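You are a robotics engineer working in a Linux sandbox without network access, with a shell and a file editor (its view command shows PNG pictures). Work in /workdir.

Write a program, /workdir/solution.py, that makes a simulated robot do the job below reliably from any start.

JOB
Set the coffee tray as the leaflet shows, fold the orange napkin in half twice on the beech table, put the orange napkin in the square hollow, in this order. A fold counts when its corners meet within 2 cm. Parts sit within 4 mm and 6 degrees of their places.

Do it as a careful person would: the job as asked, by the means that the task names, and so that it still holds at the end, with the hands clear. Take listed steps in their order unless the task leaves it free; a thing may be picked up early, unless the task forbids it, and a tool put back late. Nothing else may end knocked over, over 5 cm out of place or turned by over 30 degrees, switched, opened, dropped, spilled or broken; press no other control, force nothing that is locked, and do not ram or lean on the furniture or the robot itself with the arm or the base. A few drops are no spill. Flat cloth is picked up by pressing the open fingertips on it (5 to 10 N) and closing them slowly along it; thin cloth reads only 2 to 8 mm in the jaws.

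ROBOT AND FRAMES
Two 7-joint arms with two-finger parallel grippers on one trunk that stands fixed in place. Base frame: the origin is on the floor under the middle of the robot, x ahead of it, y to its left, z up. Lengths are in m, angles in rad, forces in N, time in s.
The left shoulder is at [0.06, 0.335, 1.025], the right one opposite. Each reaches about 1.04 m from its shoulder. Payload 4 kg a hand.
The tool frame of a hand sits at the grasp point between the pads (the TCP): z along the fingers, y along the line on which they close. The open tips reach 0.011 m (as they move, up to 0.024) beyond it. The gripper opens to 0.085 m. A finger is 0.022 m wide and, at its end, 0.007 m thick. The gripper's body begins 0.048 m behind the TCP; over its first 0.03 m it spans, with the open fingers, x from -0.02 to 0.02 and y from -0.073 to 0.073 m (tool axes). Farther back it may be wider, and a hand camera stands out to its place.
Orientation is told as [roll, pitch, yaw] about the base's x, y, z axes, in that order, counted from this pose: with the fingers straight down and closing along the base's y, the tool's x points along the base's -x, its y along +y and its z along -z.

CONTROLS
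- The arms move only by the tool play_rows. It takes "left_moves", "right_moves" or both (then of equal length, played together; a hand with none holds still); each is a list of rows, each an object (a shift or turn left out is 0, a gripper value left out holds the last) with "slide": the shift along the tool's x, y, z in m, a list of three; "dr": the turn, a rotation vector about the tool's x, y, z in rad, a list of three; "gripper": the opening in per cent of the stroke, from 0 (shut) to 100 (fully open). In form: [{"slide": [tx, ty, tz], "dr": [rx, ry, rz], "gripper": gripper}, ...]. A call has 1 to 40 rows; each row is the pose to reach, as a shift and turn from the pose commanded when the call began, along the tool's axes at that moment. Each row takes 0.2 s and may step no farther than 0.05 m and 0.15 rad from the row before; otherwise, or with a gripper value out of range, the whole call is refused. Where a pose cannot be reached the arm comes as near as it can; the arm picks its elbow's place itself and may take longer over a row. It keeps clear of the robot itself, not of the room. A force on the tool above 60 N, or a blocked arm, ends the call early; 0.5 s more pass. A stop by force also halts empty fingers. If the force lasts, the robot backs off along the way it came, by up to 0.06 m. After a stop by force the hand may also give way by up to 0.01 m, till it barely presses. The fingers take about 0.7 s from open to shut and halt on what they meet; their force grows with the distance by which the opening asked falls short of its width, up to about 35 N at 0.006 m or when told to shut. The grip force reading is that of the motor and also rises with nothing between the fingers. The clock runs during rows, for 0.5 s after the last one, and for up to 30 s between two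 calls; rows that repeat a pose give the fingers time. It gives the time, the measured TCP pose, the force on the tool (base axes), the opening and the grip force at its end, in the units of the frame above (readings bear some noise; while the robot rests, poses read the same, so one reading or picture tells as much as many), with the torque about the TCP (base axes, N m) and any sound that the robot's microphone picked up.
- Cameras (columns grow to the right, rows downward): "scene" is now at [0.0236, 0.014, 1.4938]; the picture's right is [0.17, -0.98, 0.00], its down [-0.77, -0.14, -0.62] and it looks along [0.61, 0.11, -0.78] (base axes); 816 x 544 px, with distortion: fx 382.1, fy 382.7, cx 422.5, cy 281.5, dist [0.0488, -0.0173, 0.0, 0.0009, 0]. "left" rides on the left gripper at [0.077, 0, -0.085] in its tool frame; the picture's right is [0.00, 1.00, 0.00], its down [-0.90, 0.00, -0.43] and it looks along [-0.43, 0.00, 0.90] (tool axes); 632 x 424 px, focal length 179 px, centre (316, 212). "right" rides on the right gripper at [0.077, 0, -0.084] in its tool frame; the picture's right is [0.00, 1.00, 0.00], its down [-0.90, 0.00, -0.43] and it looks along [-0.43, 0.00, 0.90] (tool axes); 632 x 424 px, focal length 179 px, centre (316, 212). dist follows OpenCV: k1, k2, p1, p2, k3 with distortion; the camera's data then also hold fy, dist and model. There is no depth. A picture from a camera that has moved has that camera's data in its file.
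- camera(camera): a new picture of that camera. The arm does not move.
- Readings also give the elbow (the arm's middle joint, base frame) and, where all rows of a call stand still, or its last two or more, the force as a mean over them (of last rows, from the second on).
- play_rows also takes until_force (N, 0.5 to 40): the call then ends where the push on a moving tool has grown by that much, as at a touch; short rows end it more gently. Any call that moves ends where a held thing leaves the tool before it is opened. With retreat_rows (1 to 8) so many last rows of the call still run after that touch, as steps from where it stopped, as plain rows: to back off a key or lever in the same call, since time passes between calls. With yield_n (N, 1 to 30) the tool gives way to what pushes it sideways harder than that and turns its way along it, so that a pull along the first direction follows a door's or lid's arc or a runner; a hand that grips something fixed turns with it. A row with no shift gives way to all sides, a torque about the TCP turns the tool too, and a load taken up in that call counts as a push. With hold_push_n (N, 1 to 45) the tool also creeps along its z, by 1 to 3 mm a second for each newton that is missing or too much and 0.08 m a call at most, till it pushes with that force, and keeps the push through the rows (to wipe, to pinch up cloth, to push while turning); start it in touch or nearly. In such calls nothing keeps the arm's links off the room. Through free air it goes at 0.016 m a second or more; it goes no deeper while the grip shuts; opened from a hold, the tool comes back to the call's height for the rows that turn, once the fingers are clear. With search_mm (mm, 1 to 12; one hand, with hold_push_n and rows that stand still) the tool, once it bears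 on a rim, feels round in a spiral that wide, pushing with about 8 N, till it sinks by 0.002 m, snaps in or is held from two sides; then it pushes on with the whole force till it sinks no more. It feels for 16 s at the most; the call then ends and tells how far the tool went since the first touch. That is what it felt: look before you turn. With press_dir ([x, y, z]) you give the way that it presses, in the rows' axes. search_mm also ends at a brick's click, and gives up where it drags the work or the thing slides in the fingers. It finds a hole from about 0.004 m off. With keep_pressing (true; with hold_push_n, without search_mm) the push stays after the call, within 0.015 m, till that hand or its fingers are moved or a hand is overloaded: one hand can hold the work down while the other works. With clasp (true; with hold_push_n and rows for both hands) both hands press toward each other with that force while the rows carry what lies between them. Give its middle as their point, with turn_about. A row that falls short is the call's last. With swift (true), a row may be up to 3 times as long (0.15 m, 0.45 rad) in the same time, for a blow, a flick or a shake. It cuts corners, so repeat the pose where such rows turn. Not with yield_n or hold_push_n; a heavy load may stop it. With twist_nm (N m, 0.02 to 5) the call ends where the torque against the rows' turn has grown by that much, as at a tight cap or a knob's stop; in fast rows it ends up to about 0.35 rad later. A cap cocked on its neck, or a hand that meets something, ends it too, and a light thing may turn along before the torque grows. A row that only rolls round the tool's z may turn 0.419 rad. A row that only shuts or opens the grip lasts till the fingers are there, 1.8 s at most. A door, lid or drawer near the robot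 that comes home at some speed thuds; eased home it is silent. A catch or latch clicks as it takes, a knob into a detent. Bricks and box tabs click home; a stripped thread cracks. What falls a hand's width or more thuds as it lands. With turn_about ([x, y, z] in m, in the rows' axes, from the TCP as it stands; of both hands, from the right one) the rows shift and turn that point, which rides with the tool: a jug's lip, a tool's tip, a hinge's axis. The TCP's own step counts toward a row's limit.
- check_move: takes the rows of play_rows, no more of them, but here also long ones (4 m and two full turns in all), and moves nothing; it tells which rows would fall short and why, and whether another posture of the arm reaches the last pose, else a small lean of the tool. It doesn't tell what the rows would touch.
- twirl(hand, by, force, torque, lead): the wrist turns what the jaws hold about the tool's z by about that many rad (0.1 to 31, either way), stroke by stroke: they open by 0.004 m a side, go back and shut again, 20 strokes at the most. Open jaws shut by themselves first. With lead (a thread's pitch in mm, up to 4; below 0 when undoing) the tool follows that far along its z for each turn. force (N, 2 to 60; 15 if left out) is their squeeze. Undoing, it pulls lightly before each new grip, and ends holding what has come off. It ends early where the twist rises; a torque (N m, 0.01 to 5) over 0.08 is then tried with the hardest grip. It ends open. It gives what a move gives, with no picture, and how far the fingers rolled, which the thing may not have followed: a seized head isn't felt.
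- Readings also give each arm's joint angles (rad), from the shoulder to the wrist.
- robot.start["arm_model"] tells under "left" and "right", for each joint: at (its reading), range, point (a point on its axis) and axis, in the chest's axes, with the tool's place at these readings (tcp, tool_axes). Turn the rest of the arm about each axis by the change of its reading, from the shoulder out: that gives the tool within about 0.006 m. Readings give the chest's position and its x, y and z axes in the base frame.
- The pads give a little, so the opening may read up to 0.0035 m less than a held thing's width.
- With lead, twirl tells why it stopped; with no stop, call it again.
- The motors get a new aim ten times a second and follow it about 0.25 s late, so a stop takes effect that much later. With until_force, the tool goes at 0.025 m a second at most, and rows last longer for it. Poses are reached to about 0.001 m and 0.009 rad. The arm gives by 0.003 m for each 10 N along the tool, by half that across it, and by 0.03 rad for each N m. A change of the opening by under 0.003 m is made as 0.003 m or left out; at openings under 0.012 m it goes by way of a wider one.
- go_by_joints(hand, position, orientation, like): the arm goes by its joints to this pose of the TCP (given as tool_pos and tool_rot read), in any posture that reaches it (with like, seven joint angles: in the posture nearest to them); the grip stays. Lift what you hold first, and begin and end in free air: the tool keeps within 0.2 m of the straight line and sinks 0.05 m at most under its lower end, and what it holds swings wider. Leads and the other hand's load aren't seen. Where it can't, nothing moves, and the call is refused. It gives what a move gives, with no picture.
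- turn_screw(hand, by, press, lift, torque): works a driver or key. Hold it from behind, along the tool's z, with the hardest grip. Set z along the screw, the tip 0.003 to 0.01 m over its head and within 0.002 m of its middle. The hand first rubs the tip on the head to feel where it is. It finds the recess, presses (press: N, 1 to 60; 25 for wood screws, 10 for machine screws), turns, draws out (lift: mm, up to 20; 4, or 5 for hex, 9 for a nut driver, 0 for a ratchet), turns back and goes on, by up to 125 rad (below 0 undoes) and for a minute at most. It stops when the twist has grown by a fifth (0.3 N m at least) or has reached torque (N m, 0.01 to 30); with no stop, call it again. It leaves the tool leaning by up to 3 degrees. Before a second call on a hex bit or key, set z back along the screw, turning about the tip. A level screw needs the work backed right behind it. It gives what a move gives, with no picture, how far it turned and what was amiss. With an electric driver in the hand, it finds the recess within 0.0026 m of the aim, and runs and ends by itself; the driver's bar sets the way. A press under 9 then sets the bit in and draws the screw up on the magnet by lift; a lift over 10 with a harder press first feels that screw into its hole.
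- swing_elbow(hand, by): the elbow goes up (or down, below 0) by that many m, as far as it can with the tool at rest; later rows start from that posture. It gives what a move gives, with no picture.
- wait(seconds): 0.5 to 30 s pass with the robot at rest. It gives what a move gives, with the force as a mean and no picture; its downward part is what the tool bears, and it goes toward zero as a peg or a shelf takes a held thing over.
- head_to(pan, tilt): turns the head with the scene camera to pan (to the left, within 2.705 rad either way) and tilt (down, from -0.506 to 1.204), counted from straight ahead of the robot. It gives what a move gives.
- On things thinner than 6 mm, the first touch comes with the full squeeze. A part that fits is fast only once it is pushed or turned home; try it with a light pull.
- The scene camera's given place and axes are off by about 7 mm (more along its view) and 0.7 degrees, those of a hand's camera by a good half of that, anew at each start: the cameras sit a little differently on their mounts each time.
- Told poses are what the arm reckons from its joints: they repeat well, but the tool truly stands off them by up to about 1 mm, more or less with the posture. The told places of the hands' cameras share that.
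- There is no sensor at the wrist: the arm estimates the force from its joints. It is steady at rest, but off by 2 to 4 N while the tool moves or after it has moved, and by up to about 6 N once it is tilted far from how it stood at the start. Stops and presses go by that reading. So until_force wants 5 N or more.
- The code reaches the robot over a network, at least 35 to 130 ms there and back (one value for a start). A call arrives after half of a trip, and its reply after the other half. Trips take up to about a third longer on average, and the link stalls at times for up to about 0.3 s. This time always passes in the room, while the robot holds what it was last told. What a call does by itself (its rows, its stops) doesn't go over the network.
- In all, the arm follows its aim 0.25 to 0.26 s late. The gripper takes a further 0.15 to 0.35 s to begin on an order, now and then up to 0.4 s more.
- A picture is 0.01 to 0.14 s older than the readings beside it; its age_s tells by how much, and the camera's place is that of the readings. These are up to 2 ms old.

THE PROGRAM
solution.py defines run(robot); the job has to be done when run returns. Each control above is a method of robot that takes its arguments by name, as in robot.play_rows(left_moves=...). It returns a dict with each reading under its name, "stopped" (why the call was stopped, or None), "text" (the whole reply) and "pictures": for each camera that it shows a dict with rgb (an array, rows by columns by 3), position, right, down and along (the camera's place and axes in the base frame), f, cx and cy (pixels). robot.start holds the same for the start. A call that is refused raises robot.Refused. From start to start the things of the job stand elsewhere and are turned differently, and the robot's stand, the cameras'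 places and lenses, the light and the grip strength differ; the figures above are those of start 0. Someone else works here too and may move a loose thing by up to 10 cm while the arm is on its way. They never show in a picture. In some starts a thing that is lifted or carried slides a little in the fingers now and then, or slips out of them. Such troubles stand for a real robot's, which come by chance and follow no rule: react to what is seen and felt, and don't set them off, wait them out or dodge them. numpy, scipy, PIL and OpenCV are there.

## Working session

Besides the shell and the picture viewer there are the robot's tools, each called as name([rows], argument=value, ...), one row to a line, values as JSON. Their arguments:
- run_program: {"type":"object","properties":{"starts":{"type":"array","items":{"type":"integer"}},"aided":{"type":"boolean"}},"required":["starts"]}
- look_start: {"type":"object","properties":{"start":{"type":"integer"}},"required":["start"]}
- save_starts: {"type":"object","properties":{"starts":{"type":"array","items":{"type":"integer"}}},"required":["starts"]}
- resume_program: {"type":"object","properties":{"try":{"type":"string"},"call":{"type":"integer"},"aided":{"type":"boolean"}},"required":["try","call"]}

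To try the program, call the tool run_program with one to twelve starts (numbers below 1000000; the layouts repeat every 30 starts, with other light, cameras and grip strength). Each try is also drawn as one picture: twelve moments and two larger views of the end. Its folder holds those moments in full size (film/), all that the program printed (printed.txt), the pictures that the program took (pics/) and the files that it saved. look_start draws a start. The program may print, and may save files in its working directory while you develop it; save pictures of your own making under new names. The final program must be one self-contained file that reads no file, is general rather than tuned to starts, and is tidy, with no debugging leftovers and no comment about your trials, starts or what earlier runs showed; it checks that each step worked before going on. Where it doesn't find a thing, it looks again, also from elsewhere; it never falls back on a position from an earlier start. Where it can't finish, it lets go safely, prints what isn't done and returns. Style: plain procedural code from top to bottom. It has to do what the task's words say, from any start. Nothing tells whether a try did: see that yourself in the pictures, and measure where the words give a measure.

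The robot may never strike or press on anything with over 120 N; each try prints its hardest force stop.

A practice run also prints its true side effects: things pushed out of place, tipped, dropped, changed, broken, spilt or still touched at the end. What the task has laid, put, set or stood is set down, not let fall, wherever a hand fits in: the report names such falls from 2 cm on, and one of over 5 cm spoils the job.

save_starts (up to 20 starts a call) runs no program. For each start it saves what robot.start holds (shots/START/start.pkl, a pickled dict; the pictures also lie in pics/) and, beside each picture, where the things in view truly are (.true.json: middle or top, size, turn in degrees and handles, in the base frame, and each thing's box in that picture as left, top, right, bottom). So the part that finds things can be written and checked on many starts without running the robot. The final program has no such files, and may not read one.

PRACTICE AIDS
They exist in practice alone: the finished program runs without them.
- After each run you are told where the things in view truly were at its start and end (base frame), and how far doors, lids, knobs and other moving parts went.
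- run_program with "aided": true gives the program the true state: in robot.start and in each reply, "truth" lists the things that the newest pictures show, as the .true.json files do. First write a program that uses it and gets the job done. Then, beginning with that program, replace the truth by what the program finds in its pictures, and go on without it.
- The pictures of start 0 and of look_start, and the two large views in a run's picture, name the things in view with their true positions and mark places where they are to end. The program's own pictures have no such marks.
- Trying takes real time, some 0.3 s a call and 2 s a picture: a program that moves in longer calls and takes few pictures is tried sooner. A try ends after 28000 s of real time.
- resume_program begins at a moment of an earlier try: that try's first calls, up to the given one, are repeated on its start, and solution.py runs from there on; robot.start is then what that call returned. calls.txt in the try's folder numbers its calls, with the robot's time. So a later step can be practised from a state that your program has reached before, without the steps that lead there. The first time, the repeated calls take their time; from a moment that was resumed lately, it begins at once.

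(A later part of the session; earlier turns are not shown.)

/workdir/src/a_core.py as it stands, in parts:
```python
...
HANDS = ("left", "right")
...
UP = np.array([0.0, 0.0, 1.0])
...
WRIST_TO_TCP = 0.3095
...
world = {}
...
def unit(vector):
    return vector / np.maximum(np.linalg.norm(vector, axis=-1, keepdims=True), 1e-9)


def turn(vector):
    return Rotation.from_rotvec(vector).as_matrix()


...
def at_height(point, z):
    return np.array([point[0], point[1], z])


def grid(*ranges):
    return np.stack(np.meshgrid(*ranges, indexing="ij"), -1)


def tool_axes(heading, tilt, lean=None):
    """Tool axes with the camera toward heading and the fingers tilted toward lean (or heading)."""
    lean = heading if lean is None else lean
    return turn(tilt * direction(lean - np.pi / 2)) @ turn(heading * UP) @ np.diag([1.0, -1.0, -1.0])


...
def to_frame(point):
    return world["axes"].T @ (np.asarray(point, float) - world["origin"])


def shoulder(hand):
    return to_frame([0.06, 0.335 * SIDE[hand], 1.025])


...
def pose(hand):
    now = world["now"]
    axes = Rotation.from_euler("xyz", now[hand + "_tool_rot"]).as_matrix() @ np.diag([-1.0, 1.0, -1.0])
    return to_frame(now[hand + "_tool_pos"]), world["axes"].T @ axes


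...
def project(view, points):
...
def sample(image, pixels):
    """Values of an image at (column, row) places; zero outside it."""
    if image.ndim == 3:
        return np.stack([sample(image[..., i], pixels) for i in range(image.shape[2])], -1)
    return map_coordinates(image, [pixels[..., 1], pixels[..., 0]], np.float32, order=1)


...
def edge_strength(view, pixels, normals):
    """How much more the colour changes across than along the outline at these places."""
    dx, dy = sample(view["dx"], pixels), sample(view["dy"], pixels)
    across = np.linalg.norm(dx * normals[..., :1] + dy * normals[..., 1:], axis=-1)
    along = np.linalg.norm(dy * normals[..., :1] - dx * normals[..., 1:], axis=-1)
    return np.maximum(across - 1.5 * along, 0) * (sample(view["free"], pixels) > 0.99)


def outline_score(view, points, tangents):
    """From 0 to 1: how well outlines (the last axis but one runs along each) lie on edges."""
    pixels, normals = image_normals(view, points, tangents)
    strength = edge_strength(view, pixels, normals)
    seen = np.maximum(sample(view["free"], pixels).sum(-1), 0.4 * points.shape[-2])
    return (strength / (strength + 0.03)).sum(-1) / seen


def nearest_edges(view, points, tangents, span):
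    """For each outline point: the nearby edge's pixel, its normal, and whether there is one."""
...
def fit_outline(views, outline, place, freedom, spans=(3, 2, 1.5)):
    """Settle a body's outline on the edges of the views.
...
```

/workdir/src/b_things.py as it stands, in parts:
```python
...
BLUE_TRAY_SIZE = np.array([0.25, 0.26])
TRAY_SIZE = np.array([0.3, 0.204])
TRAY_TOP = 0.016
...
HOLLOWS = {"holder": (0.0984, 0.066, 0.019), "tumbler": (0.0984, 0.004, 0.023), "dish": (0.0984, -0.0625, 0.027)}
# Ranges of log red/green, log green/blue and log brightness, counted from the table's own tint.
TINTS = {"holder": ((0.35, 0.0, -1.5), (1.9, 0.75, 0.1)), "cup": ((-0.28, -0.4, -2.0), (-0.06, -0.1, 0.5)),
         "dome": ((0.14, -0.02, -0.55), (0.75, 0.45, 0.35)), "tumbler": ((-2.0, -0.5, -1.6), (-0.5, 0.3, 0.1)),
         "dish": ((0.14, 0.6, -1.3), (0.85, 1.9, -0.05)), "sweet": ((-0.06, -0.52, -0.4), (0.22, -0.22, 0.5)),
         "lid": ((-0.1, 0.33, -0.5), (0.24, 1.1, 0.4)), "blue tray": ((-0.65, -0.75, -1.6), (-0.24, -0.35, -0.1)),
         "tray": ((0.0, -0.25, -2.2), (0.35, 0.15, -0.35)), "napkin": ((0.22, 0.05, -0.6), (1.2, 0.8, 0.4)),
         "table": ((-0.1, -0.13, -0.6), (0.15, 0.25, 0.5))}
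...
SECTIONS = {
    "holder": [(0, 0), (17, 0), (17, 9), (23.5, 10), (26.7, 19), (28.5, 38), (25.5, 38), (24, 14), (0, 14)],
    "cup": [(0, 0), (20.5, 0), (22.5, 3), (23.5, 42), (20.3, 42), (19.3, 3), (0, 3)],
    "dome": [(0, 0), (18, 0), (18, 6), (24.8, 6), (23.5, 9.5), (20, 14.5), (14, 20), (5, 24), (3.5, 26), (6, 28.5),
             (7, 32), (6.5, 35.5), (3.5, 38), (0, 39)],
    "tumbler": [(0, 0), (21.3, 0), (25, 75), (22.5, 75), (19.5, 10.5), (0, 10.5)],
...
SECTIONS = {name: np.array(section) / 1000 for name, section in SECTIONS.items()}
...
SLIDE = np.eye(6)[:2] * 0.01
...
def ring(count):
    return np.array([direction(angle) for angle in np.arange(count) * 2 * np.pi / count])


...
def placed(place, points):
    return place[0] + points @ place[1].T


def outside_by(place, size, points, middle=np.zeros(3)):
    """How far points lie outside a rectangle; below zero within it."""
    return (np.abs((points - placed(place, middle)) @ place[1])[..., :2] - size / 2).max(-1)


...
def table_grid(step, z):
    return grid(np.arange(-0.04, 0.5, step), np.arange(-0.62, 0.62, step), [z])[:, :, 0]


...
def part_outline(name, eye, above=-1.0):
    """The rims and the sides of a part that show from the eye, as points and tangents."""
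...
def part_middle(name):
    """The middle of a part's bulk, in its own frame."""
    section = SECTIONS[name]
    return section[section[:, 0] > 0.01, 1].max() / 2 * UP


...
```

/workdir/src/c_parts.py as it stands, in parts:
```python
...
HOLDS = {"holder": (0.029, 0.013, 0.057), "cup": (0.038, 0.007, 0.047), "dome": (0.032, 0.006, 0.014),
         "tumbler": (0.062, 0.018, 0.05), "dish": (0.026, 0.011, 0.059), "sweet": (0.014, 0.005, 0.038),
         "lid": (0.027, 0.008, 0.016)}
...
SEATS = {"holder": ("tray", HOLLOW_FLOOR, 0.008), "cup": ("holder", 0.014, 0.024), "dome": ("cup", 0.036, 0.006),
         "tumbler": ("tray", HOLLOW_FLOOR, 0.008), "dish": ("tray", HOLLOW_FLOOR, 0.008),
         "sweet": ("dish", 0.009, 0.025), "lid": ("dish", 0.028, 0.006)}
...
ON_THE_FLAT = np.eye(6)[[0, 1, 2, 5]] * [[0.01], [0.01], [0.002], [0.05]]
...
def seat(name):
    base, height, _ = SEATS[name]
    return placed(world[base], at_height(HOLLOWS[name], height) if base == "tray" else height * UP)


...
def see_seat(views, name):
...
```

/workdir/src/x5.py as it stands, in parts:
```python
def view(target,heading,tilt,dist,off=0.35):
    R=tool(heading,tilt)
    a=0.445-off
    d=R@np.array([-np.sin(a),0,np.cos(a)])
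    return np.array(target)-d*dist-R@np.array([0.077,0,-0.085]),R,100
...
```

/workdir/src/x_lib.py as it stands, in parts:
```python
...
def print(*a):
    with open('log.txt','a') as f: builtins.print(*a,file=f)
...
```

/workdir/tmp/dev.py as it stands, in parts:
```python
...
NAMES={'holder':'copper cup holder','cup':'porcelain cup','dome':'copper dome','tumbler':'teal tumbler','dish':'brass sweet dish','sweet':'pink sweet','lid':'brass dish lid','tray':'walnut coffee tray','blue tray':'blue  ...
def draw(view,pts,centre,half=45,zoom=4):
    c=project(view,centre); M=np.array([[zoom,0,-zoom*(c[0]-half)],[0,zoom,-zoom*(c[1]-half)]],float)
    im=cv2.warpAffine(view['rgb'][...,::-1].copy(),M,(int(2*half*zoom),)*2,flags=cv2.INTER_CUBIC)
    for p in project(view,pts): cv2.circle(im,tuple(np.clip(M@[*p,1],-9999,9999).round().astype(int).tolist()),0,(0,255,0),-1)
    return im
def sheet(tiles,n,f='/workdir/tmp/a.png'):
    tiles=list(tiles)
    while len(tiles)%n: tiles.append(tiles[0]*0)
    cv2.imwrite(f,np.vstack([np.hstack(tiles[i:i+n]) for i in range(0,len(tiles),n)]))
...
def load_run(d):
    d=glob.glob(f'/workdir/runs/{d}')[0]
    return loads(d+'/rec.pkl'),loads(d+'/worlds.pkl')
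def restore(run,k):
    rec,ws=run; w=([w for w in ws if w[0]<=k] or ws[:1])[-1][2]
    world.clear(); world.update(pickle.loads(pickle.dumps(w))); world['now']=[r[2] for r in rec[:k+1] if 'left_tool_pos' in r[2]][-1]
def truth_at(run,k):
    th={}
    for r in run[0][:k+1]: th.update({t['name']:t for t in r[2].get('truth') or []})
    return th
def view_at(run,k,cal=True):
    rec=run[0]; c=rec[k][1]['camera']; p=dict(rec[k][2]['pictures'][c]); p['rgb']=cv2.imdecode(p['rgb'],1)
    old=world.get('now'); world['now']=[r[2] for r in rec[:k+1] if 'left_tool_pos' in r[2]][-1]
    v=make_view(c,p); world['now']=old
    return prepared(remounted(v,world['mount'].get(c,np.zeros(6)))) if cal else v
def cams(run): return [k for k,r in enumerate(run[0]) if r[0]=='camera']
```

View /workdir/tmp/a.png

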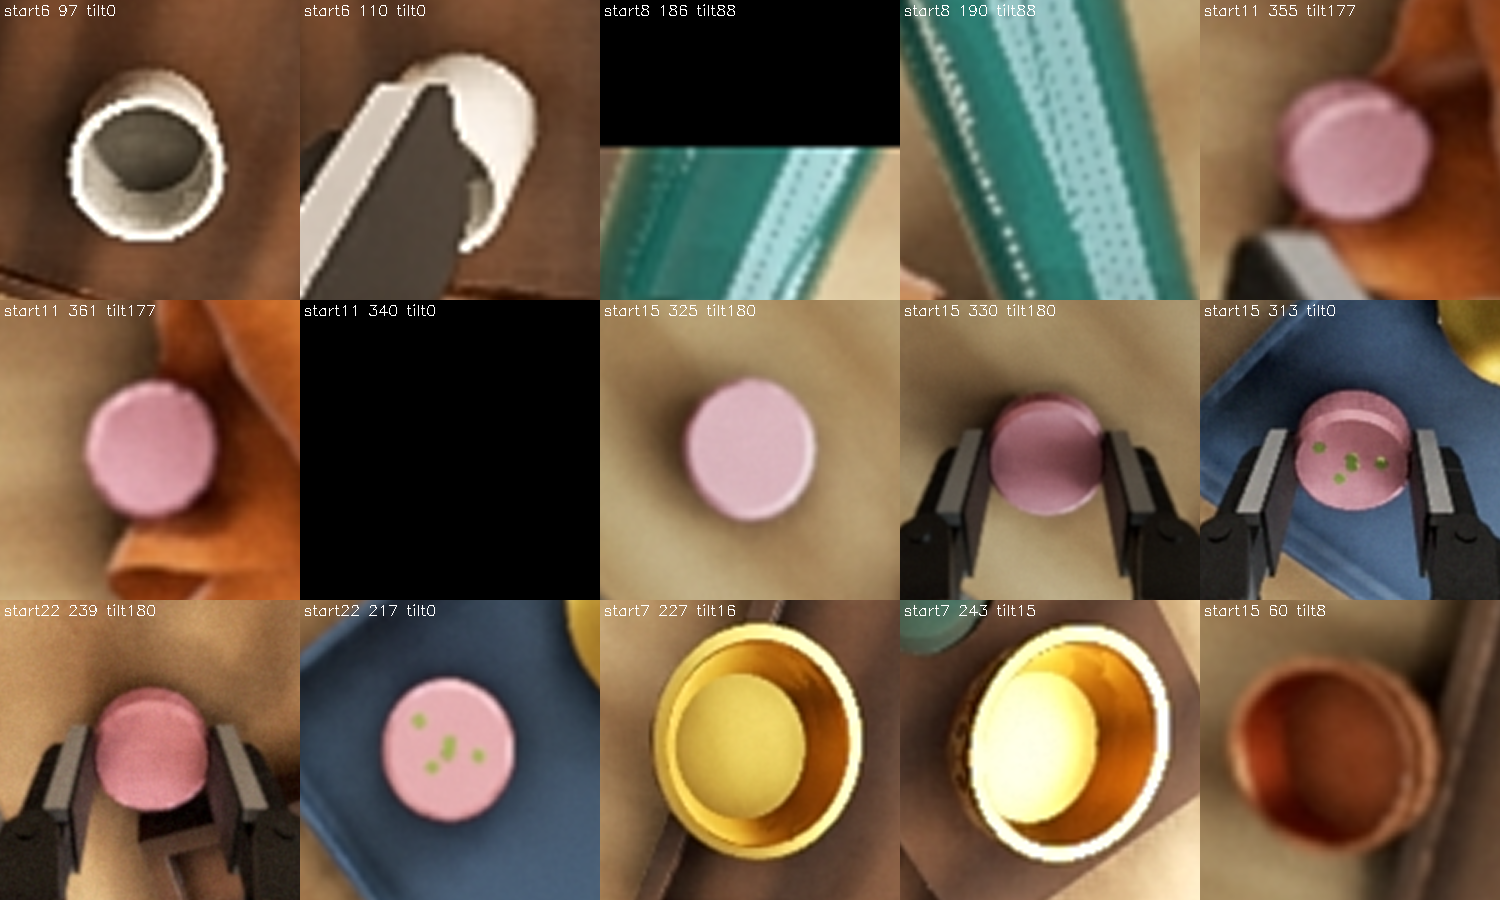

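```bash
cd /workdir && rm -f tmp/cal*.pkl && cat > tmp/t14.py <<'EOF'
exec(open('/workdir/tmp/dev.py').read())
data=[]
for d in sorted(glob.glob('runs/011_*')):
    run=load_run(d[5:]); tt={h:[] for h in HANDS}
    for k in cams(run):
        if run[0][k][1]['camera']=='scene': continue
        restore(run,max(k,[w[0] for w in run[1] if w[1]=='set_part'][0])); v=view_at(run,k); th={t['name']:t for t in run[0][k][2]['truth']}
        pts=table_grid(0.01,0)[6:,4:-4].reshape(-1,3); pts=pts[(outside_by(world['tray'],TRAY_SIZE,pts)>0.05)&(outside_by(world['blue tray'],BLUE_TRAY_SIZE,pts)>0.03)&(np.linalg.norm(pts-v['position'],axis=1)<0.5)]
        px=project(v,pts); t=sample(v['tint'],px[sample(v['free'],px)>0.99]); own=np.median(t[t[:,2]>np.percentile(t[:,2],90)-0.3],0)
        tt[v['camera']].append(own-world['table tint'][v['camera']])
        for n in SECTIONS:
            t=th.get(NAMES[n])
            if t is None or (n in world['set']): continue
            c=to_frame(t['centre']); m=at_height(c,t['foot_top_z'][0]-0.74)+part_middle(n) if t['tilt']<20 else c
            s=unit(m-v['position'])
            if s[2]>-0.75: continue
            a=unit(np.cross(s,[1.,0,0])); P=m+np.vstack([0.3*ring(5),0.65*ring(10)])*SECTIONS[n][:,0].max()@np.array([a,np.cross(s,a),s])
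            px=project(v,P); ok=sample(v['free'],px)>0.99
            if ok.mean()>0.6: data.append((d,k,n,sample(v['tint'],px[ok]),own,world['table tint'][v['camera']]))
    print(d,*[(np.min(x,0).round(2),np.max(x,0).round(2)) for x in tt.values()])
pickle.dump(data,open('tmp/tints.pkl','wb'))
EOF
python3 tmp/t14.py; cat > tmp/t15.py <<'EOF'
exec(open('/workdir/tmp/dev.py').read())
data=pickle.load(open('tmp/tints.pkl','rb'))
for n in SECTIONS:
    for ref in (5,4):
        X=np.vstack([d[3]-d[ref] for d in data if d[2]==n]); print(n,ref,len(X),*[np.percentile(X[:,i],[2,10,50,90,98]).round(2) for i in range(3)])
    print('   ',TINTS[n])
EOF
python3 tmp/t15.py
```

```text
runs/011_start10 (array([-0.07, -0.16, -0.11], dtype=float32), array([0.01, 0.01, 0.16], dtype=float32)) (array([-0.05, -0.12, -0.14], dtype=float32), array([0.07, 0.06, 0.08], dtype=float32))
runs/011_start11 (array([-0.11, -0.2 , -0.02], dtype=float32), array([0.01, 0.02, 0.14], dtype=float32)) (array([-0.08, -0.21, -0.13], dtype=float32), array([0.07, 0.04, 0.15], dtype=float32))
runs/011_start12 (array([-0.07, -0.1 , -0.15], dtype=float32), array([0.03, 0.03, 0.11], dtype=float32)) (array([-0.07, -0.16, -0.13], dtype=float32), array([0.14, 0.1 , 0.14], dtype=float32))
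runs/011_start13 (array([-0.12, -0.21, -0.06], dtype=float32), array([0.  , 0.01, 0.16], dtype=float32)) (array([-0.06, -0.12, -0.2 ], dtype=float32), array([0.07, 0.05, 0.07], dtype=float32))
runs/011_start14 (array([-0.12, -0.21, -0.07], dtype=float32), array([-0.  ,  0.01,  0.16], dtype=float32)) (array([-0.08, -0.13, -0.03], dtype=float32), array([0.02, 0.02, 0.18], dtype=float32))
runs/011_start15 (array([-0.13, -0.25, -0.09], dtype=float32), array([0.02, 0.02, 0.14], dtype=float32)) (array([-0.07, -0.21, -0.26], dtype=float32), array([0.08, 0.07, 0.11], dtype=float32))
runs/011_start22 (array([-0.04, -0.04, -0.06], dtype=float32), array([0.03, 0.03, 0.14], dtype=float32)) (array([-0.02, -0.04, -0.1 ], dtype=float32), array([0.05, 0.03, 0.08], dtype=float32))
runs/011_start3 (array([-0.01, -0.01, -0.02], dtype=float32), array([ 0.  , -0.  ,  0.03], dtype=float32)) (array([-0.06, -0.14, -0.12], dtype=float32), array([0.03, 0.02, 0.1 ], dtype=float32))
runs/011_start5 (array([-0.07, -0.05, -0.05], dtype=float32), array([0.02, 0.02, 0.11], dtype=float32)) (array([-0.06, -0.1 ,  0.  ], dtype=float32), array([0.09, 0.05, 0.14], dtype=float32))
runs/011_start6 (array([-0.12, -0.25, -0.06], dtype=float32), array([0.02, 0.02, 0.13], dtype=float32)) (array([-0.05, -0.1 , -0.12], dtype=float32), array([0.04, 0.04, 0.17], dtype=float32))
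runs/011_start7 (array([-0.04, -0.08, -0.07], dtype=float32), array([0.01, 0.01, 0.11], dtype=float32)) (array([-0.05, -0.14, -0.14], dtype=float32), array([0.07, 0.07, 0.16], dtype=float32))
runs/011_start8 (array([-0.09, -0.17, -0.04], dtype=float32), array([0.  , 0.02, 0.17], dtype=float32)) (array([-0.02, -0.05, -0.13], dtype=float32), array([0.08, 0.05, 0.06], dtype=float32))
holder 5 2310 [0.37 0.5  0.64 1.   1.39] [-0.03  0.19  0.41  0.53  0.62] [-1.49 -1.09 -0.65 -0.32 -0.16]
holder 4 2310 [0.37 0.5  0.64 0.98 1.37] [-0.04  0.18  0.4   0.54  0.63] [-1.42 -1.07 -0.66 -0.35 -0.21]
    ((0.35, 0.0, -1.5), (1.9, 0.75, 0.1))
cup 5 2505 [-0.21 -0.18 -0.14 -0.09 -0.06] [-0.33 -0.29 -0.19 -0.13 -0.09] [-1.88 -1.5  -0.96 -0.04  0.22]
cup 4 2505 [-0.22 -0.18 -0.13 -0.08 -0.04] [-0.33 -0.28 -0.19 -0.12 -0.02] [-1.91 -1.51 -0.98 -0.05  0.19]
    ((-0.28, -0.4, -2.0), (-0.06, -0.1, 0.5))
dome 5 2062 [-0.21 -0.1   0.37  0.52  0.68] [-0.33 -0.19  0.21  0.35  0.49] [-0.64 -0.4  -0.08  0.26  0.35]
dome 4 2062 [-0.21 -0.09  0.37  0.52  0.68] [-0.33 -0.18  0.22  0.36  0.51] [-0.64 -0.42 -0.1   0.24  0.33]
    ((0.14, -0.02, -0.55), (0.75, 0.45, 0.35))
tumbler 5 2405 [-1.35 -1.25 -0.98 -0.7  -0.34] [-0.37 -0.32 -0.25 -0.14 -0.04] [-1.28 -1.02 -0.64 -0.4  -0.22]
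tumbler 4 2405 [-1.35 -1.25 -0.97 -0.69 -0.34] [-0.37 -0.32 -0.24 -0.09  0.01] [-1.3  -1.02 -0.66 -0.42 -0.23]
    ((-2.0, -0.5, -1.6), (-0.5, 0.3, 0.1))
dish 5 2171 [-0.06  0.09  0.25  0.55  0.68] [0.23 0.59 0.95 1.27 1.43] [-1.37 -1.02 -0.54 -0.1   0.15]
dish 4 2171 [-0.05  0.1   0.26  0.57  0.69] [0.26 0.62 0.96 1.29 1.47] [-1.39 -1.03 -0.57 -0.12  0.07]
    ((0.14, 0.6, -1.3), (0.85, 1.9, -0.05))
sweet 5 2717 [-0.1  -0.02  0.06  0.18  0.29] [-0.41 -0.39 -0.36 -0.23 -0.03] [-0.29 -0.05  0.15  0.24  0.29]
sweet 4 2717 [-0.09 -0.01  0.07  0.21  0.31] [-0.42 -0.39 -0.34 -0.2  -0.01] [-0.29 -0.07  0.13  0.21  0.24]
    ((-0.06, -0.52, -0.4), (0.22, -0.22, 0.5))
lid 5 2591 [-0.11 -0.02  0.1   0.16  0.21] [0.19 0.5  0.65 0.76 0.92] [-0.53 -0.35 -0.11  0.11  0.25]
lid 4 2591 [-0.11 -0.    0.11  0.18  0.23] [0.19 0.51 0.67 0.79 0.97] [-0.54 -0.37 -0.14  0.08  0.21]
    ((-0.1, 0.33, -0.5), (0.24, 1.1, 0.4))
```

```bash
cd /workdir && python3 - <<'EOF'
f='src/b_things.py'; s=open(f).read()
s=s.replace('"cup": ((-0.28, -0.4, -2.0), (-0.06, -0.1, 0.5))','"cup": ((-0.28, -0.4, -2.2), (-0.04, -0.07, 0.5))')
s=s.replace('"dish": ((0.14, 0.6, -1.3), (0.85, 1.9, -0.05)), "sweet": ((-0.06, -0.52, -0.4), (0.22, -0.22, 0.5))','"dish": ((0.05, 0.45, -1.5), (0.85, 1.9, 0.25)), "sweet": ((-0.08, -0.52, -0.5), (0.33, -0.17, 0.5))')
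open(f,'w').write(s)
EOF
cat > tmp/t16.py <<'EOF'
exec(open('/workdir/tmp/dev.py').read())
def see_held(view,name):
    position,axes=view['tool']
    foot,turned=position+axes@world['held'][0],axes@world['held'][1]
    pivot=placed((foot,turned),HOLDS[name][0]*UP)
    shifts=grid(np.arange(-0.012,0.0121,0.001),[0.0],np.arange(-0.004,0.02,0.001)).reshape(-1,3)@axes.T
    best=[]
    for angle in np.arange(-0.3,0.31,0.05):
        R=turn(angle*axes[:,1]); place=pivot+R@(foot-pivot),R@turned
        pts,tg=part_outline(name,(view['position']-place[0])@place[1])
        sc=outline_score(view,placed(place,pts)+shifts[:,None],tg@place[1].T)-2*np.linalg.norm(shifts,axis=1)-0.1*abs(angle)
        best.append((sc.max(),(place[0]+shifts[sc.argmax()],place[1])))
    sc,place=max(best,key=lambda b:b[0])
    freedom=np.zeros((4,6)); freedom[:3,:3]=0.003*axes.T; freedom[3]=0.03*np.r_[np.cross(axes[:,1],foot-pivot),axes[:,1]]
    place,share=fit_outline([view],lambda eye:part_outline(name,eye),place,freedom,(2,1.5))
    return (foot,turned),place,share,sc
rows={n:[] for n in SECTIONS}; tiles=[]
for d in sorted(glob.glob('runs/011_*')):
    run=load_run(d[5:]); C=cams(run)
    for k,f,w in run[1]:
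        if f=='put_in_seat' and k+2 in C:
            restore(run,k); n=[n for n in SECTIONS if n not in world['set']][0]; v=view_at(run,k+2); th=truth_at(run,k+2); t=th[NAMES[n]]
            old,new,share,sc=see_held(v,n); H=SECTIONS[n][:,1].max()/2*UP
            ok=see_seat([v],n); tt=th[NAMES['tray']]; b=SEATS[n][0]
            ts=to_frame(np.array(tt['centre'])+turn(np.radians(tt['yaw']+90)*UP)@at_height(HOLLOWS[n],0)) if b=='tray' else at_height(to_frame(th[NAMES[b]]['centre']),th[NAMES[b]]['foot_top_z'][0]-0.74+SEATS[n][1])
            c=to_frame(t['centre']); es=seat(n)-ts; A=tool_axes(np.arctan2(v['tool'][1][1,0],v['tool'][1][0,0]),0)*[1,-1,-1]
            rows[n].append(f"{d[14:]:>3} old{((placed(old,H)-c-es)@A*1000).round(1)} new{((placed(new,H)-c-es)@A*1000).round(1)} tilt {np.degrees(np.arcsin(new[1][:,2]@A[:,0])):.0f}/{t['tilt']} {share:.2f}")
            if d[14:] in('5','11'): tiles.append(draw(v,placed(new,part_outline(n,(v['position']-new[0])@new[1])[0]),placed(new,H),75,2))
for n in rows: print(n); print('\n'.join(rows[n]))
sheet(tiles,5)
EOF
python3 tmp/t16.py | tr -s ' '
```

```text
holder
 10 old[-0. 0. 0.5] new[-1.4 0.5 -1.6] tilt 2/0 0.74
 11 old[ 0.6 -0. -0.6] new[ 1.2 -0.5 2.4] tilt 5/0 0.70
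 12 old[ 0.7 -0.4 1.6] new[ 1.8 -0.2 2.8] tilt 6/0 0.70
 13 old[-0.8 0.6 0.8] new[0.9 0.3 1.1] tilt 8/0 0.68
 14 old[0.7 0.2 1.1] new[ 1.9 -0.2 2.7] tilt 5/0 0.65
 15 old[-0.6 0.9 -1.1] new[-1.3 0.9 -1.5] tilt 8/7 0.67
 22 old[-0.2 0.2 1.3] new[3.2 0.2 3.7] tilt -4/0 0.56
 3 old[-0.7 0.2 0.8] new[ 1. -0.5 0.3] tilt -2/0 0.55
 5 old[0.5 0.7 1.1] new[1.4 0.6 2.4] tilt 6/0 0.70
 6 old[-0. 0.1 0.3] new[1.6 0.4 1.7] tilt 6/0 0.69
 7 old[ 0.2 -0.7 1.5] new[-2.1 0.2 -1.7] tilt 2/0 0.76
 8 old[ 1.1 -0.1 0.8] new[-1.1 0. -1.2] tilt 2/1 0.73
cup
 10 old[ 0. -0. 1.] new[-2.1 0.3 -0. ] tilt 4/0 0.73
 11 old[-0.4 -0.8 -0.7] new[-3. -0.5 -0.4] tilt 6/0 0.71
 12 old[-0.2 -1.5 1.6] new[-3.4 -1. -1. ] tilt 7/0 0.63
 13 old[-0.1 0.7 1.1] new[-2.6 0.5 -0.8] tilt 6/1 0.73
 14 old[0.2 0.2 0.7] new[ 1.7 -0.4 3.4] tilt -2/1 0.69
 15 old[-0.4 2. 1.9] new[-1.1 1.8 1.8] tilt 4/0 0.48
 22 old[-0.2 -0.5 1.6] new[-2.9 -0.2 -1. ] tilt 4/1 0.69
 3 old[-0.5 0.2 1.8] new[ 1.8 -0.4 4.2] tilt -2/0 0.70
 5 old[-0.6 0. 1.6] new[-3.6 -0.2 -0.7] tilt 6/0 0.68
 7 old[ 0.4 -0.8 1. ] new[-2. -0.2 -1.1] tilt 6/0 0.67
 8 old[-0.5 -0.8 0.8] new[-2.3 -0.5 0.6] tilt 5/1 0.75
dome
 10 old[0.1 0.4 0.7] new[-1.6 0.9 1.4] tilt -11/0 0.84
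 11 old[-3.1 -0.2 1.5] new[-0.5 0. -1.5] tilt 14/0 0.77
 11 old[ 5.8 2.2 -4.7] new[ 0.1 3.1 -2.6] tilt 5/10 0.54
 12 old[-0.1 0.9 1.4] new[-1.3 0.9 0.6] tilt -10/0 0.83
 13 old[0.1 1. 1.7] new[-0.4 0.8 2.3] tilt -6/0 0.76
 14 old[0.4 1.2 1.9] new[-0.7 0.8 3.1] tilt -9/0 0.84
 15 old[-0.4 1.2 1.8] new[-0.3 0.7 4.2] tilt -4/0 0.93
 22 old[-1.6 0.5 2.6] new[-1.7 0.7 1.1] tilt -5/0 0.75
 3 old[-0. 1.2 1.3] new[0.1 0.7 0.6] tilt -3/1 0.77
 5 old[0.4 0.9 1.4] new[-0.5 0.6 5.1] tilt -4/0 0.88
 7 old[-0.4 0.5 1.7] new[-0.2 0.6 4.7] tilt -5/1 0.87
 8 old[-0.8 0.2 0.6] new[-2.9 0.5 -1.6] tilt -14/0 0.69
tumbler
 10 old[-0.6 -0.7 0.4] new[ 0.2 -0.6 0.6] tilt 0/1 0.71
 11 old[-0.2 -0. -0.7] new[0.4 0.1 1. ] tilt 0/0 0.77
 12 old[-1.9 -2.3 -2.6] new[ 0.3 -0.8 0.9] tilt -1/1 0.68
 13 old[ 0.2 -0.5 0.7] new[0. 0.1 1.5] tilt -1/1 0.84
 14 old[0.6 0.9 1. ] new[ 0.2 -0.3 0.5] tilt -1/1 0.70
 15 old[ 5.1 -23.8 21. ] new[ 8. -23.4 5.4] tilt -1/1 0.70
 15 old[-0.3 -0.9 2.3] new[-0.2 -0.4 1.7] tilt -0/0 0.75
 22 old[ 0.4 -0.7 0.5] new[ 2.1 -0.5 3.4] tilt 0/0 0.68
 3 old[-0.2 -0.8 1. ] new[ 0.1 -0.5 0.9] tilt 0/0 0.57
 5 old[ 1.1 0.2 15.6] new[1.3 0.4 5. ] tilt -1/1 0.55
 7 old[-0. -1.5 1. ] new[ 0.5 -0.8 1. ] tilt 0/1 0.84
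dish
 10 old[-0.9 -1.3 0. ] new[ 0.7 -0.6 1.2] tilt 4/0 0.80
 11 old[-11.8 -45.5 17. ] new[ -8.8 -45.3 0. ] tilt -0/4 0.59
 11 old[ 0.7 -1. 0.2] new[ 0.2 -0.5 -0.3] tilt 1/0 0.84
 12 old[ 0.1 -1.6 0.7] new[ 0.4 -1. 0.2] tilt -2/0 0.62
 13 old[-0.5 -0.4 0.1] new[-1.9 -0.6 -1.3] tilt -0/0 0.76
 14 old[-0.4 0. 0.7] new[-0.8 -0.6 -0.3] tilt -0/0 0.71
 15 old[ 0. -1.2 1.1] new[ 0.1 -0.8 1. ] tilt -2/0 0.57
 22 old[-0.2 -0.4 0.3] new[ 0.1 -0.8 -0.6] tilt -0/1 0.68
 3 old[ 0.3 -0.4 1.6] new[ 3.1 -0.1 3.2] tilt -5/0 0.52
 5 old[0.3 0.1 0.6] new[ 0.1 -0.2 0. ] tilt -0/0 0.75
 7 old[-1.3 -2.4 -4.6] new[-2.3 -2.8 -6.8] tilt -2/15 0.40
 7 old[-1.5 -3.3 2.7] new[-1.1 -2.8 -5.9] tilt -1/16 0.37
 7 old[-1.2 -3.4 3.2] new[ 0.2 -3.2 -2.2] tilt 1/14 0.45
sweet
 10 old[ 0.1 -0.9 0.2] new[-0.6 -0.5 -0. ] tilt -8/0 0.90
 12 old[ 1.3 -0.7 3.2] new[-0.3 -0.2 -1.3] tilt -1/0 0.73
 13 old[0.7 0.5 0.5] new[-1.4 0.2 -0.8] tilt -3/1 0.84
 14 old[0.8 0.6 0.4] new[ 0.3 -0.2 0.4] tilt -6/0 0.92
 15 old[-1.4 -0.5 1.5] new[0.3 0.2 1.1] tilt 12/180 0.91
 22 old[-0.2 0.2 0.8] new[-1. -0. -1.2] tilt -3/180 0.91
 3 old[-0.3 0.4 1.7] new[-0.1 0.4 0.9] tilt -1/0 0.97
 5 old[0.1 0.4 1.1] new[-0.6 0.2 -0.1] tilt -4/0 0.92
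 7 old[-1.7 -1.9 -2.5] new[-2.2 -0.8 -4.6] tilt -7/0 0.91
lid
 10 old[-0.8 -1.3 0.4] new[-0.5 -0.6 -0.3] tilt 2/0 0.78
 12 old[-0. 0.3 1.7] new[0.1 0.6 0.6] tilt -0/0 0.76
 13 old[0.1 0.5 0.1] new[0.1 0.4 0.6] tilt -1/0 0.64
 14 old[0.2 0.5 0.5] new[0.2 0.1 1.3] tilt -2/0 0.72
 15 old[-1.1 -1.2 1.5] new[-0.4 -0.9 0.5] tilt 0/0 0.76
 22 old[0.8 0.1 1.2] new[-0.2 0.4 -0.3] tilt 1/0 0.78
 3 old[-0.1 0.2 1.8] new[ 0.7 -0.2 4. ] tilt -2/1 0.76
 5 old[0.4 0.4 1.4] new[0.2 0.4 0.4] tilt 1/0 0.76
 7 old[ 1.6 -4.4 4.7] new[ 1.6 -4. -0.2] tilt 1/0 0.79
```

View /workdir/tmp/a.png

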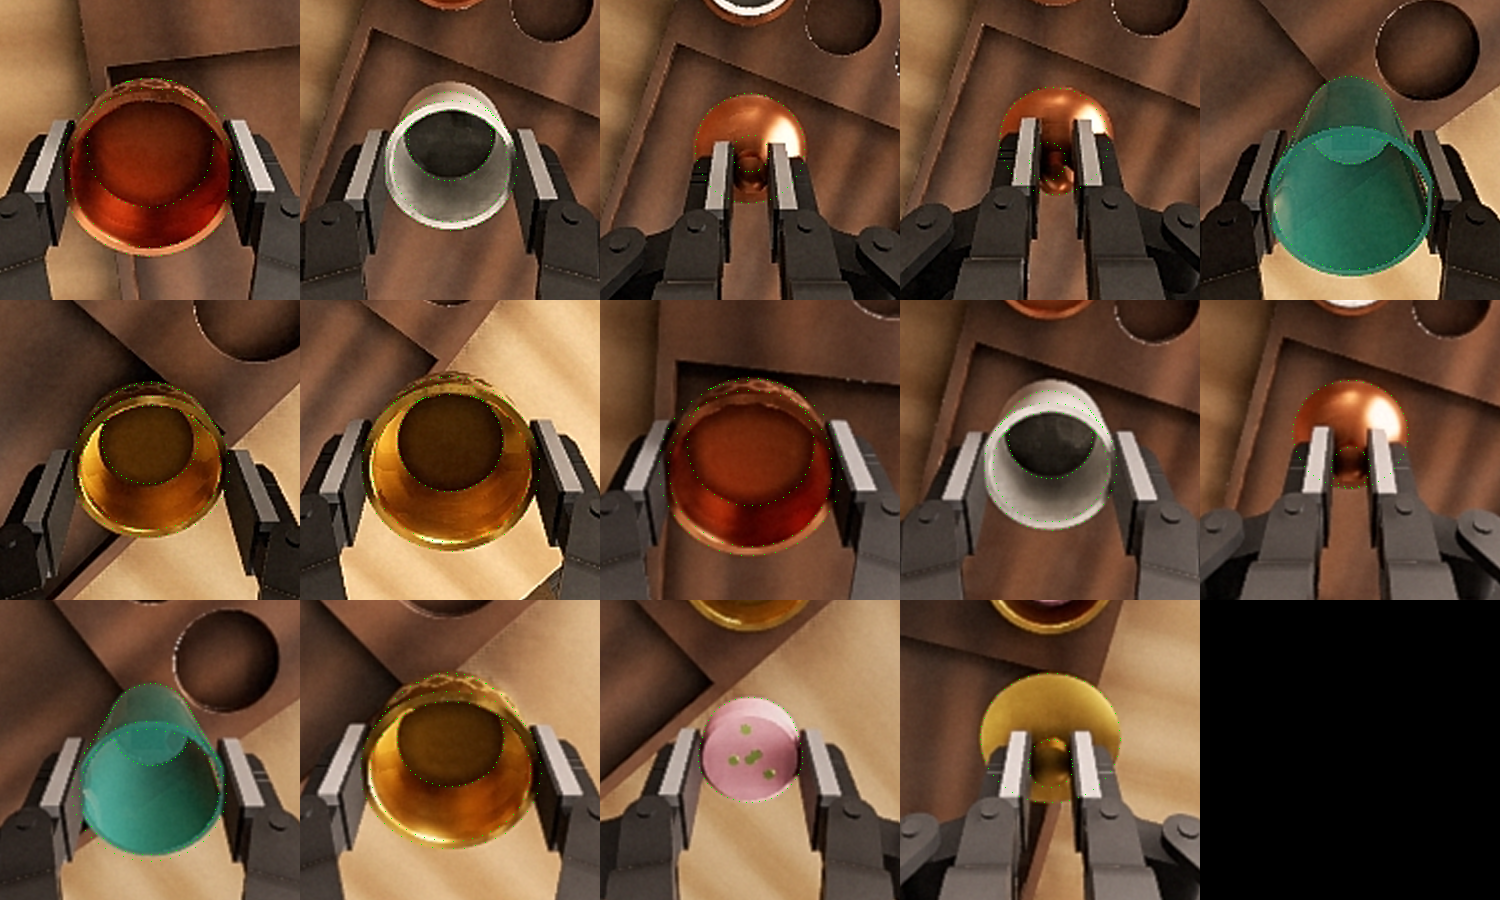

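```bash
cd /workdir && grep -m1 "out of reach" runs/011_start3/log.txt | cut -c150-420; cat > tmp/t17.py <<'EOF'
exec(open('/workdir/tmp/dev.py').read())
def in_hand(view,name):
    position,axes=view['tool']
    place=position+axes@world['held'][0],axes@world['held'][1]
    pts,tg=part_outline(name,(view['position']-place[0])@place[1])
    return placed(place,pts),tg@place[1].T
def slid(v0,v1,name):
    e0,n0,f0=nearest_edges(v0,*in_hand(v0,name),3)
    s0=edge_strength(v0,e0,n0); good=f0&(s0>0.03)
    steps=np.arange(-4,4.1,0.25)
    s1=edge_strength(v1,e0[good,None]+steps[:,None]*n0[good,None],n0[good,None])
    e1,n1,f1=nearest_edges(v1,*in_hand(v1,name),3)
    return (f1&(np.linalg.norm(e1-e0,axis=1)<1.0))[good].mean()
def hollow(name): 
    x,y,r=HOLLOWS[name]; return [x,y,TRAY_TOP]+r*ring(48),np.cross(UP,ring(48))
rows={n:[] for n in SECTIONS}; E={}
for d in sorted(glob.glob('runs/011_*')):
    run=load_run(d[5:]); C=cams(run)
    for k,f,w in run[1]:
        if f=='put_in_seat' and k+2 in C:
            restore(run,k); n=[n for n in SECTIONS if n not in world['set']][0]; v=view_at(run,k+2); v0=view_at(run,k-1); th=truth_at(run,k+2); t=th[NAMES[n]]
            H=SECTIONS[n][:,1].max()/2*UP; tt=th[NAMES['tray']]; b=SEATS[n][0]; t0=truth_at(run,k-1)[NAMES[n]]
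            mv=(to_frame(t['centre'])-v['tool'][0])@v['tool'][1]-(to_frame(t0['centre'])-v0['tool'][0])@v0['tool'][1]
            ts=to_frame(np.array(tt['centre'])+turn(np.radians(tt['yaw']+90)*UP)@at_height(HOLLOWS[n],0)) if b=='tray' else at_height(to_frame(th[NAMES[b]]['centre']),th[NAMES[b]]['foot_top_z'][0]-0.74+SEATS[n][1])
            old=v['tool'][0]+v['tool'][1]@(world['held'][0]+world['held'][1]@H)-to_frame(t['centre'])
            rows[n].append(f"{d[14:]}:{slid(v0,v,n):.2f}"+(f"<{np.linalg.norm(mv)*1000:.0f}>" if np.linalg.norm(mv)>0.0017 else ''))
            if np.linalg.norm(mv)>0.002 or t['tilt'] not in (0,1,180): continue
            for var in ('asis','z0','z0fix','z0+loc','z0fix+loc'):
                restore(run,k); ON_THE_FLAT = np.eye(6)[[0, 1, 2, 5]] * [[0.01], [0.01], [0.00001 if 'fix' in var else 0.002 if var=='asis' else 0.0005], [0.05]]
                if 'z0' in var: world['tray']=at_height(world['tray'][0],0),world['tray'][1]
                see_seat([v],n)
                if 'loc' in var and b=='tray': world['tray']=fit_outline([v],lambda e:hollow(n),world['tray'],SLIDE,(3,2,1.5))[0]
                E.setdefault(var,[]).append(((old-(seat(n)-ts))*1000,d[14:]+n))
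for n in rows: print(n,*rows[n])
for var,e in E.items():
    X=np.array([x[0] for x in e]); r=np.hypot(X[:,0],X[:,1]); print(var,X.mean(0).round(2),X.std(0).round(2),[(e[i][1],round(float(r[i]),1)) for i in np.argsort(-r)[:7]])
EOF
python3 tmp/t17.py
```

```text
ght hand out of reach, approached as far as the arm can: row 5 (row 5: joint 4 at its end (1 is at the shoulder); short by 0.009 m and 0.052 rad)Traceback (most recent call last):
  File "/workdir/tmp/t17.py", line 26, in <module>
    rows[n].append(f"{d[14:]}:{slid(v0,v,n):.2f}"+(f"<{np.linalg.norm(mv)*1000:.0f}>" if np.linalg.norm(mv)>0.0017 else ''))
                               ~~~~^^^^^^^^
  File "/workdir/tmp/t17.py", line 13, in slid
    return (f1&(np.linalg.norm(e1-e0,axis=1)<1.0))[good].mean()
                               ~~^~~
ValueError: operands could not be broadcast together with shapes (159,2) (158,2) 
```

```bash
cd /workdir && python3 - <<'EOF'
s=open('tmp/t17.py').read()
a=s.index('def slid'); b=s.index('def hollow')
s=s[:a]+'''def slid(v0,v1,name):
    o=in_hand(v0,name)
    e0,n0,f0=nearest_edges(v0,*o,3)
    e1,n1,f1=nearest_edges({**v1,'position':v0['position'],'axes':v0['axes']},*o,3)
    good=f0&(edge_strength(v0,e0,n0)>0.03)
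    return (f1&(np.linalg.norm(e1-e0,axis=1)<1.1))[good].mean()
'''+s[b:]
open('tmp/t17.py','w').write(s)
EOF
python3 tmp/t17.py; python3 - <<'EOF'
exec(open('/workdir/tmp/dev.py').read())
run=load_run('011_start3'); restore(run,40)
for k in range(30):
    r=run[0][k]
    if r[0]=='play_rows' or k==0:
        world['now']=r[2]; p,A=pose('right'); print(k,r[2]['right_joint angles'],np.linalg.norm(p-WRIST_TO_TCP*A[:,2]-shoulder('right')).round(3), r[2]['left_joint angles'])
print(run[0][0][2]['arm_model']['right'])
EOF
```

```text
holder 10:0.85 11:0.69 12:0.70 13:0.68 14:0.74 15:0.57 22:0.64 3:0.71 5:0.78 6:0.74 7:0.79 8:0.70
cup 10:0.95 11:0.88 12:0.84 13:0.93 14:0.94 15:0.89 22:0.94 3:0.83 5:0.97 7:0.91 8:0.94
dome 10:0.91 11:0.79 11:0.59 12:0.94 13:0.89 14:0.82 15:0.83 22:0.63<2> 3:0.88 5:0.84 7:0.91 8:1.00
tumbler 10:0.91 11:0.92 12:0.48<4> 13:0.93 14:0.67<2> 15:0.06<20> 15:0.76 22:0.89 3:0.89 5:0.26<15> 7:0.91
dish 10:0.77 11:0.14<18> 11:0.78 12:0.79 13:0.83 14:0.82 15:0.77 22:0.71 3:0.62 5:0.81 7:0.77 7:0.79 7:0.58
sweet 10:0.85 12:0.69<2> 13:0.72 14:0.90 15:0.84 22:0.78 3:0.87 5:0.87 7:0.82
lid 10:0.93 12:0.95 13:0.83 14:0.95 15:0.89 22:0.93 3:0.83 5:0.93 7:0.44<4>
asis [-0.   -0.09  0.94] [0.66 0.8  0.8 ] [('11dome', 3.1), ('7sweet', 2.6), ('15cup', 2.0), ('22dome', 1.7), ('15lid', 1.7), ('12dish', 1.6), ('10dish', 1.6)]
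z0 [ 0.   -0.09  0.93] [0.66 0.8  0.8 ] [('11dome', 3.1), ('7sweet', 2.6), ('15cup', 1.9), ('22dome', 1.7), ('15lid', 1.7), ('12dish', 1.6), ('10dish', 1.6)]
z0fix [ 0.08 -0.17  0.42] [0.65 0.74 0.79] [('11dome', 3.1), ('7sweet', 2.6), ('22dome', 1.7), ('15lid', 1.7), ('12dish', 1.6), ('10dish', 1.6), ('10lid', 1.5)]
z0+loc [-0.03 -0.12  0.93] [0.63 0.79 0.8 ] [('11dome', 3.1), ('7sweet', 2.6), ('15cup', 1.9), ('22dome', 1.7), ('15lid', 1.7), ('10dish', 1.5), ('10lid', 1.5)]
z0fix+loc [ 0.06 -0.19  0.42] [0.62 0.73 0.79] [('11dome', 3.1), ('7sweet', 2.6), ('22dome', 1.7), ('15lid', 1.7), ('10lid', 1.5), ('12cup', 1.5), ('10dish', 1.5)]
0 [-0.087, 0.531, 0.679, 1.391, -0.333, 1.335, -2.367] 0.57 [0.784, 0.632, -0.016, 0.864, 0.009, 1.646, 2.346]
4 [-0.365, 0.323, 0.953, 1.93, -0.346, 0.944, -2.354] 0.431 [0.82, 0.97, -0.122, 0.707, 0.106, 1.068, 2.681]
9 [-0.054, 0.012, 1.031, 2.532, 0.056, 0.134, -2.541] 0.247 [0.834, 0.923, -0.04, 0.819, 0.023, 0.984, 2.438]
14 [-0.536, 0.297, 0.675, 1.888, -0.216, 1.03, -0.927] 0.441 [0.881, 1.0, 0.173, 0.632, -0.183, 1.22, 1.21]
19 [-0.564, 0.016, 0.571, 2.251, -0.016, 0.677, -0.178] 0.332 [0.958, 1.03, 0.353, 0.571, -0.328, 1.316, 0.318]
24 [-0.976, -0.058, 0.155, 2.531, 0.024, 0.276, -0.068] 0.242 [1.0, 0.962, 0.377, 0.749, -0.347, 1.18, 0.176]
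29 [-0.972, -0.058, 0.159, 2.531, 0.024, 0.276, -0.068] 0.242 [0.693, 0.278, 0.422, 1.731, -0.253, 0.986, 0.614]
{'at': [-0.08674, 0.53041, 0.67823, 1.39173, -0.33266, 1.3343, -2.36649], 'range': [[-3.05433, 3.05433], [-2.19911, 2.19911], [-3.05433, 3.05433], [0.03491, 2.53073], [-3.05433, 3.05433], [-2.04204, 2.04204], [-3.05433, 3.05433]], 'point': [[0.06, -0.33, -0.1284], [0.0595, -0.3354, 0.0], [0.165, -0.3509, 0.1815], [0.2749, -0.3555, 0.3609], [0.4236, -0.4926, 0.3101], [0.4973, -0.5646, 0.2853], [0.4974, -0.5645, 0.1179]], 'axis': [[0.0, 0.0, 1.0], [0.0867, 0.9962, 0.0], [-0.504, 0.0439, -0.8626], [0.6067, 0.7288, -0.3175], [-0.6946, 0.6802, 0.2341], [0.6996, 0.7145, 0.0], [-0.0001, 0.0001, 1.0]], 'slides': [False, False, False, False, False, False, False], 'tcp': [0.4975, -0.5645, -0.0242], 'tool_axes': [[-1.0, -0.0002, -0.0001], [-0.0002, 1.0, -0.0001], [0.0001, -0.0001, -1.0]]}
```

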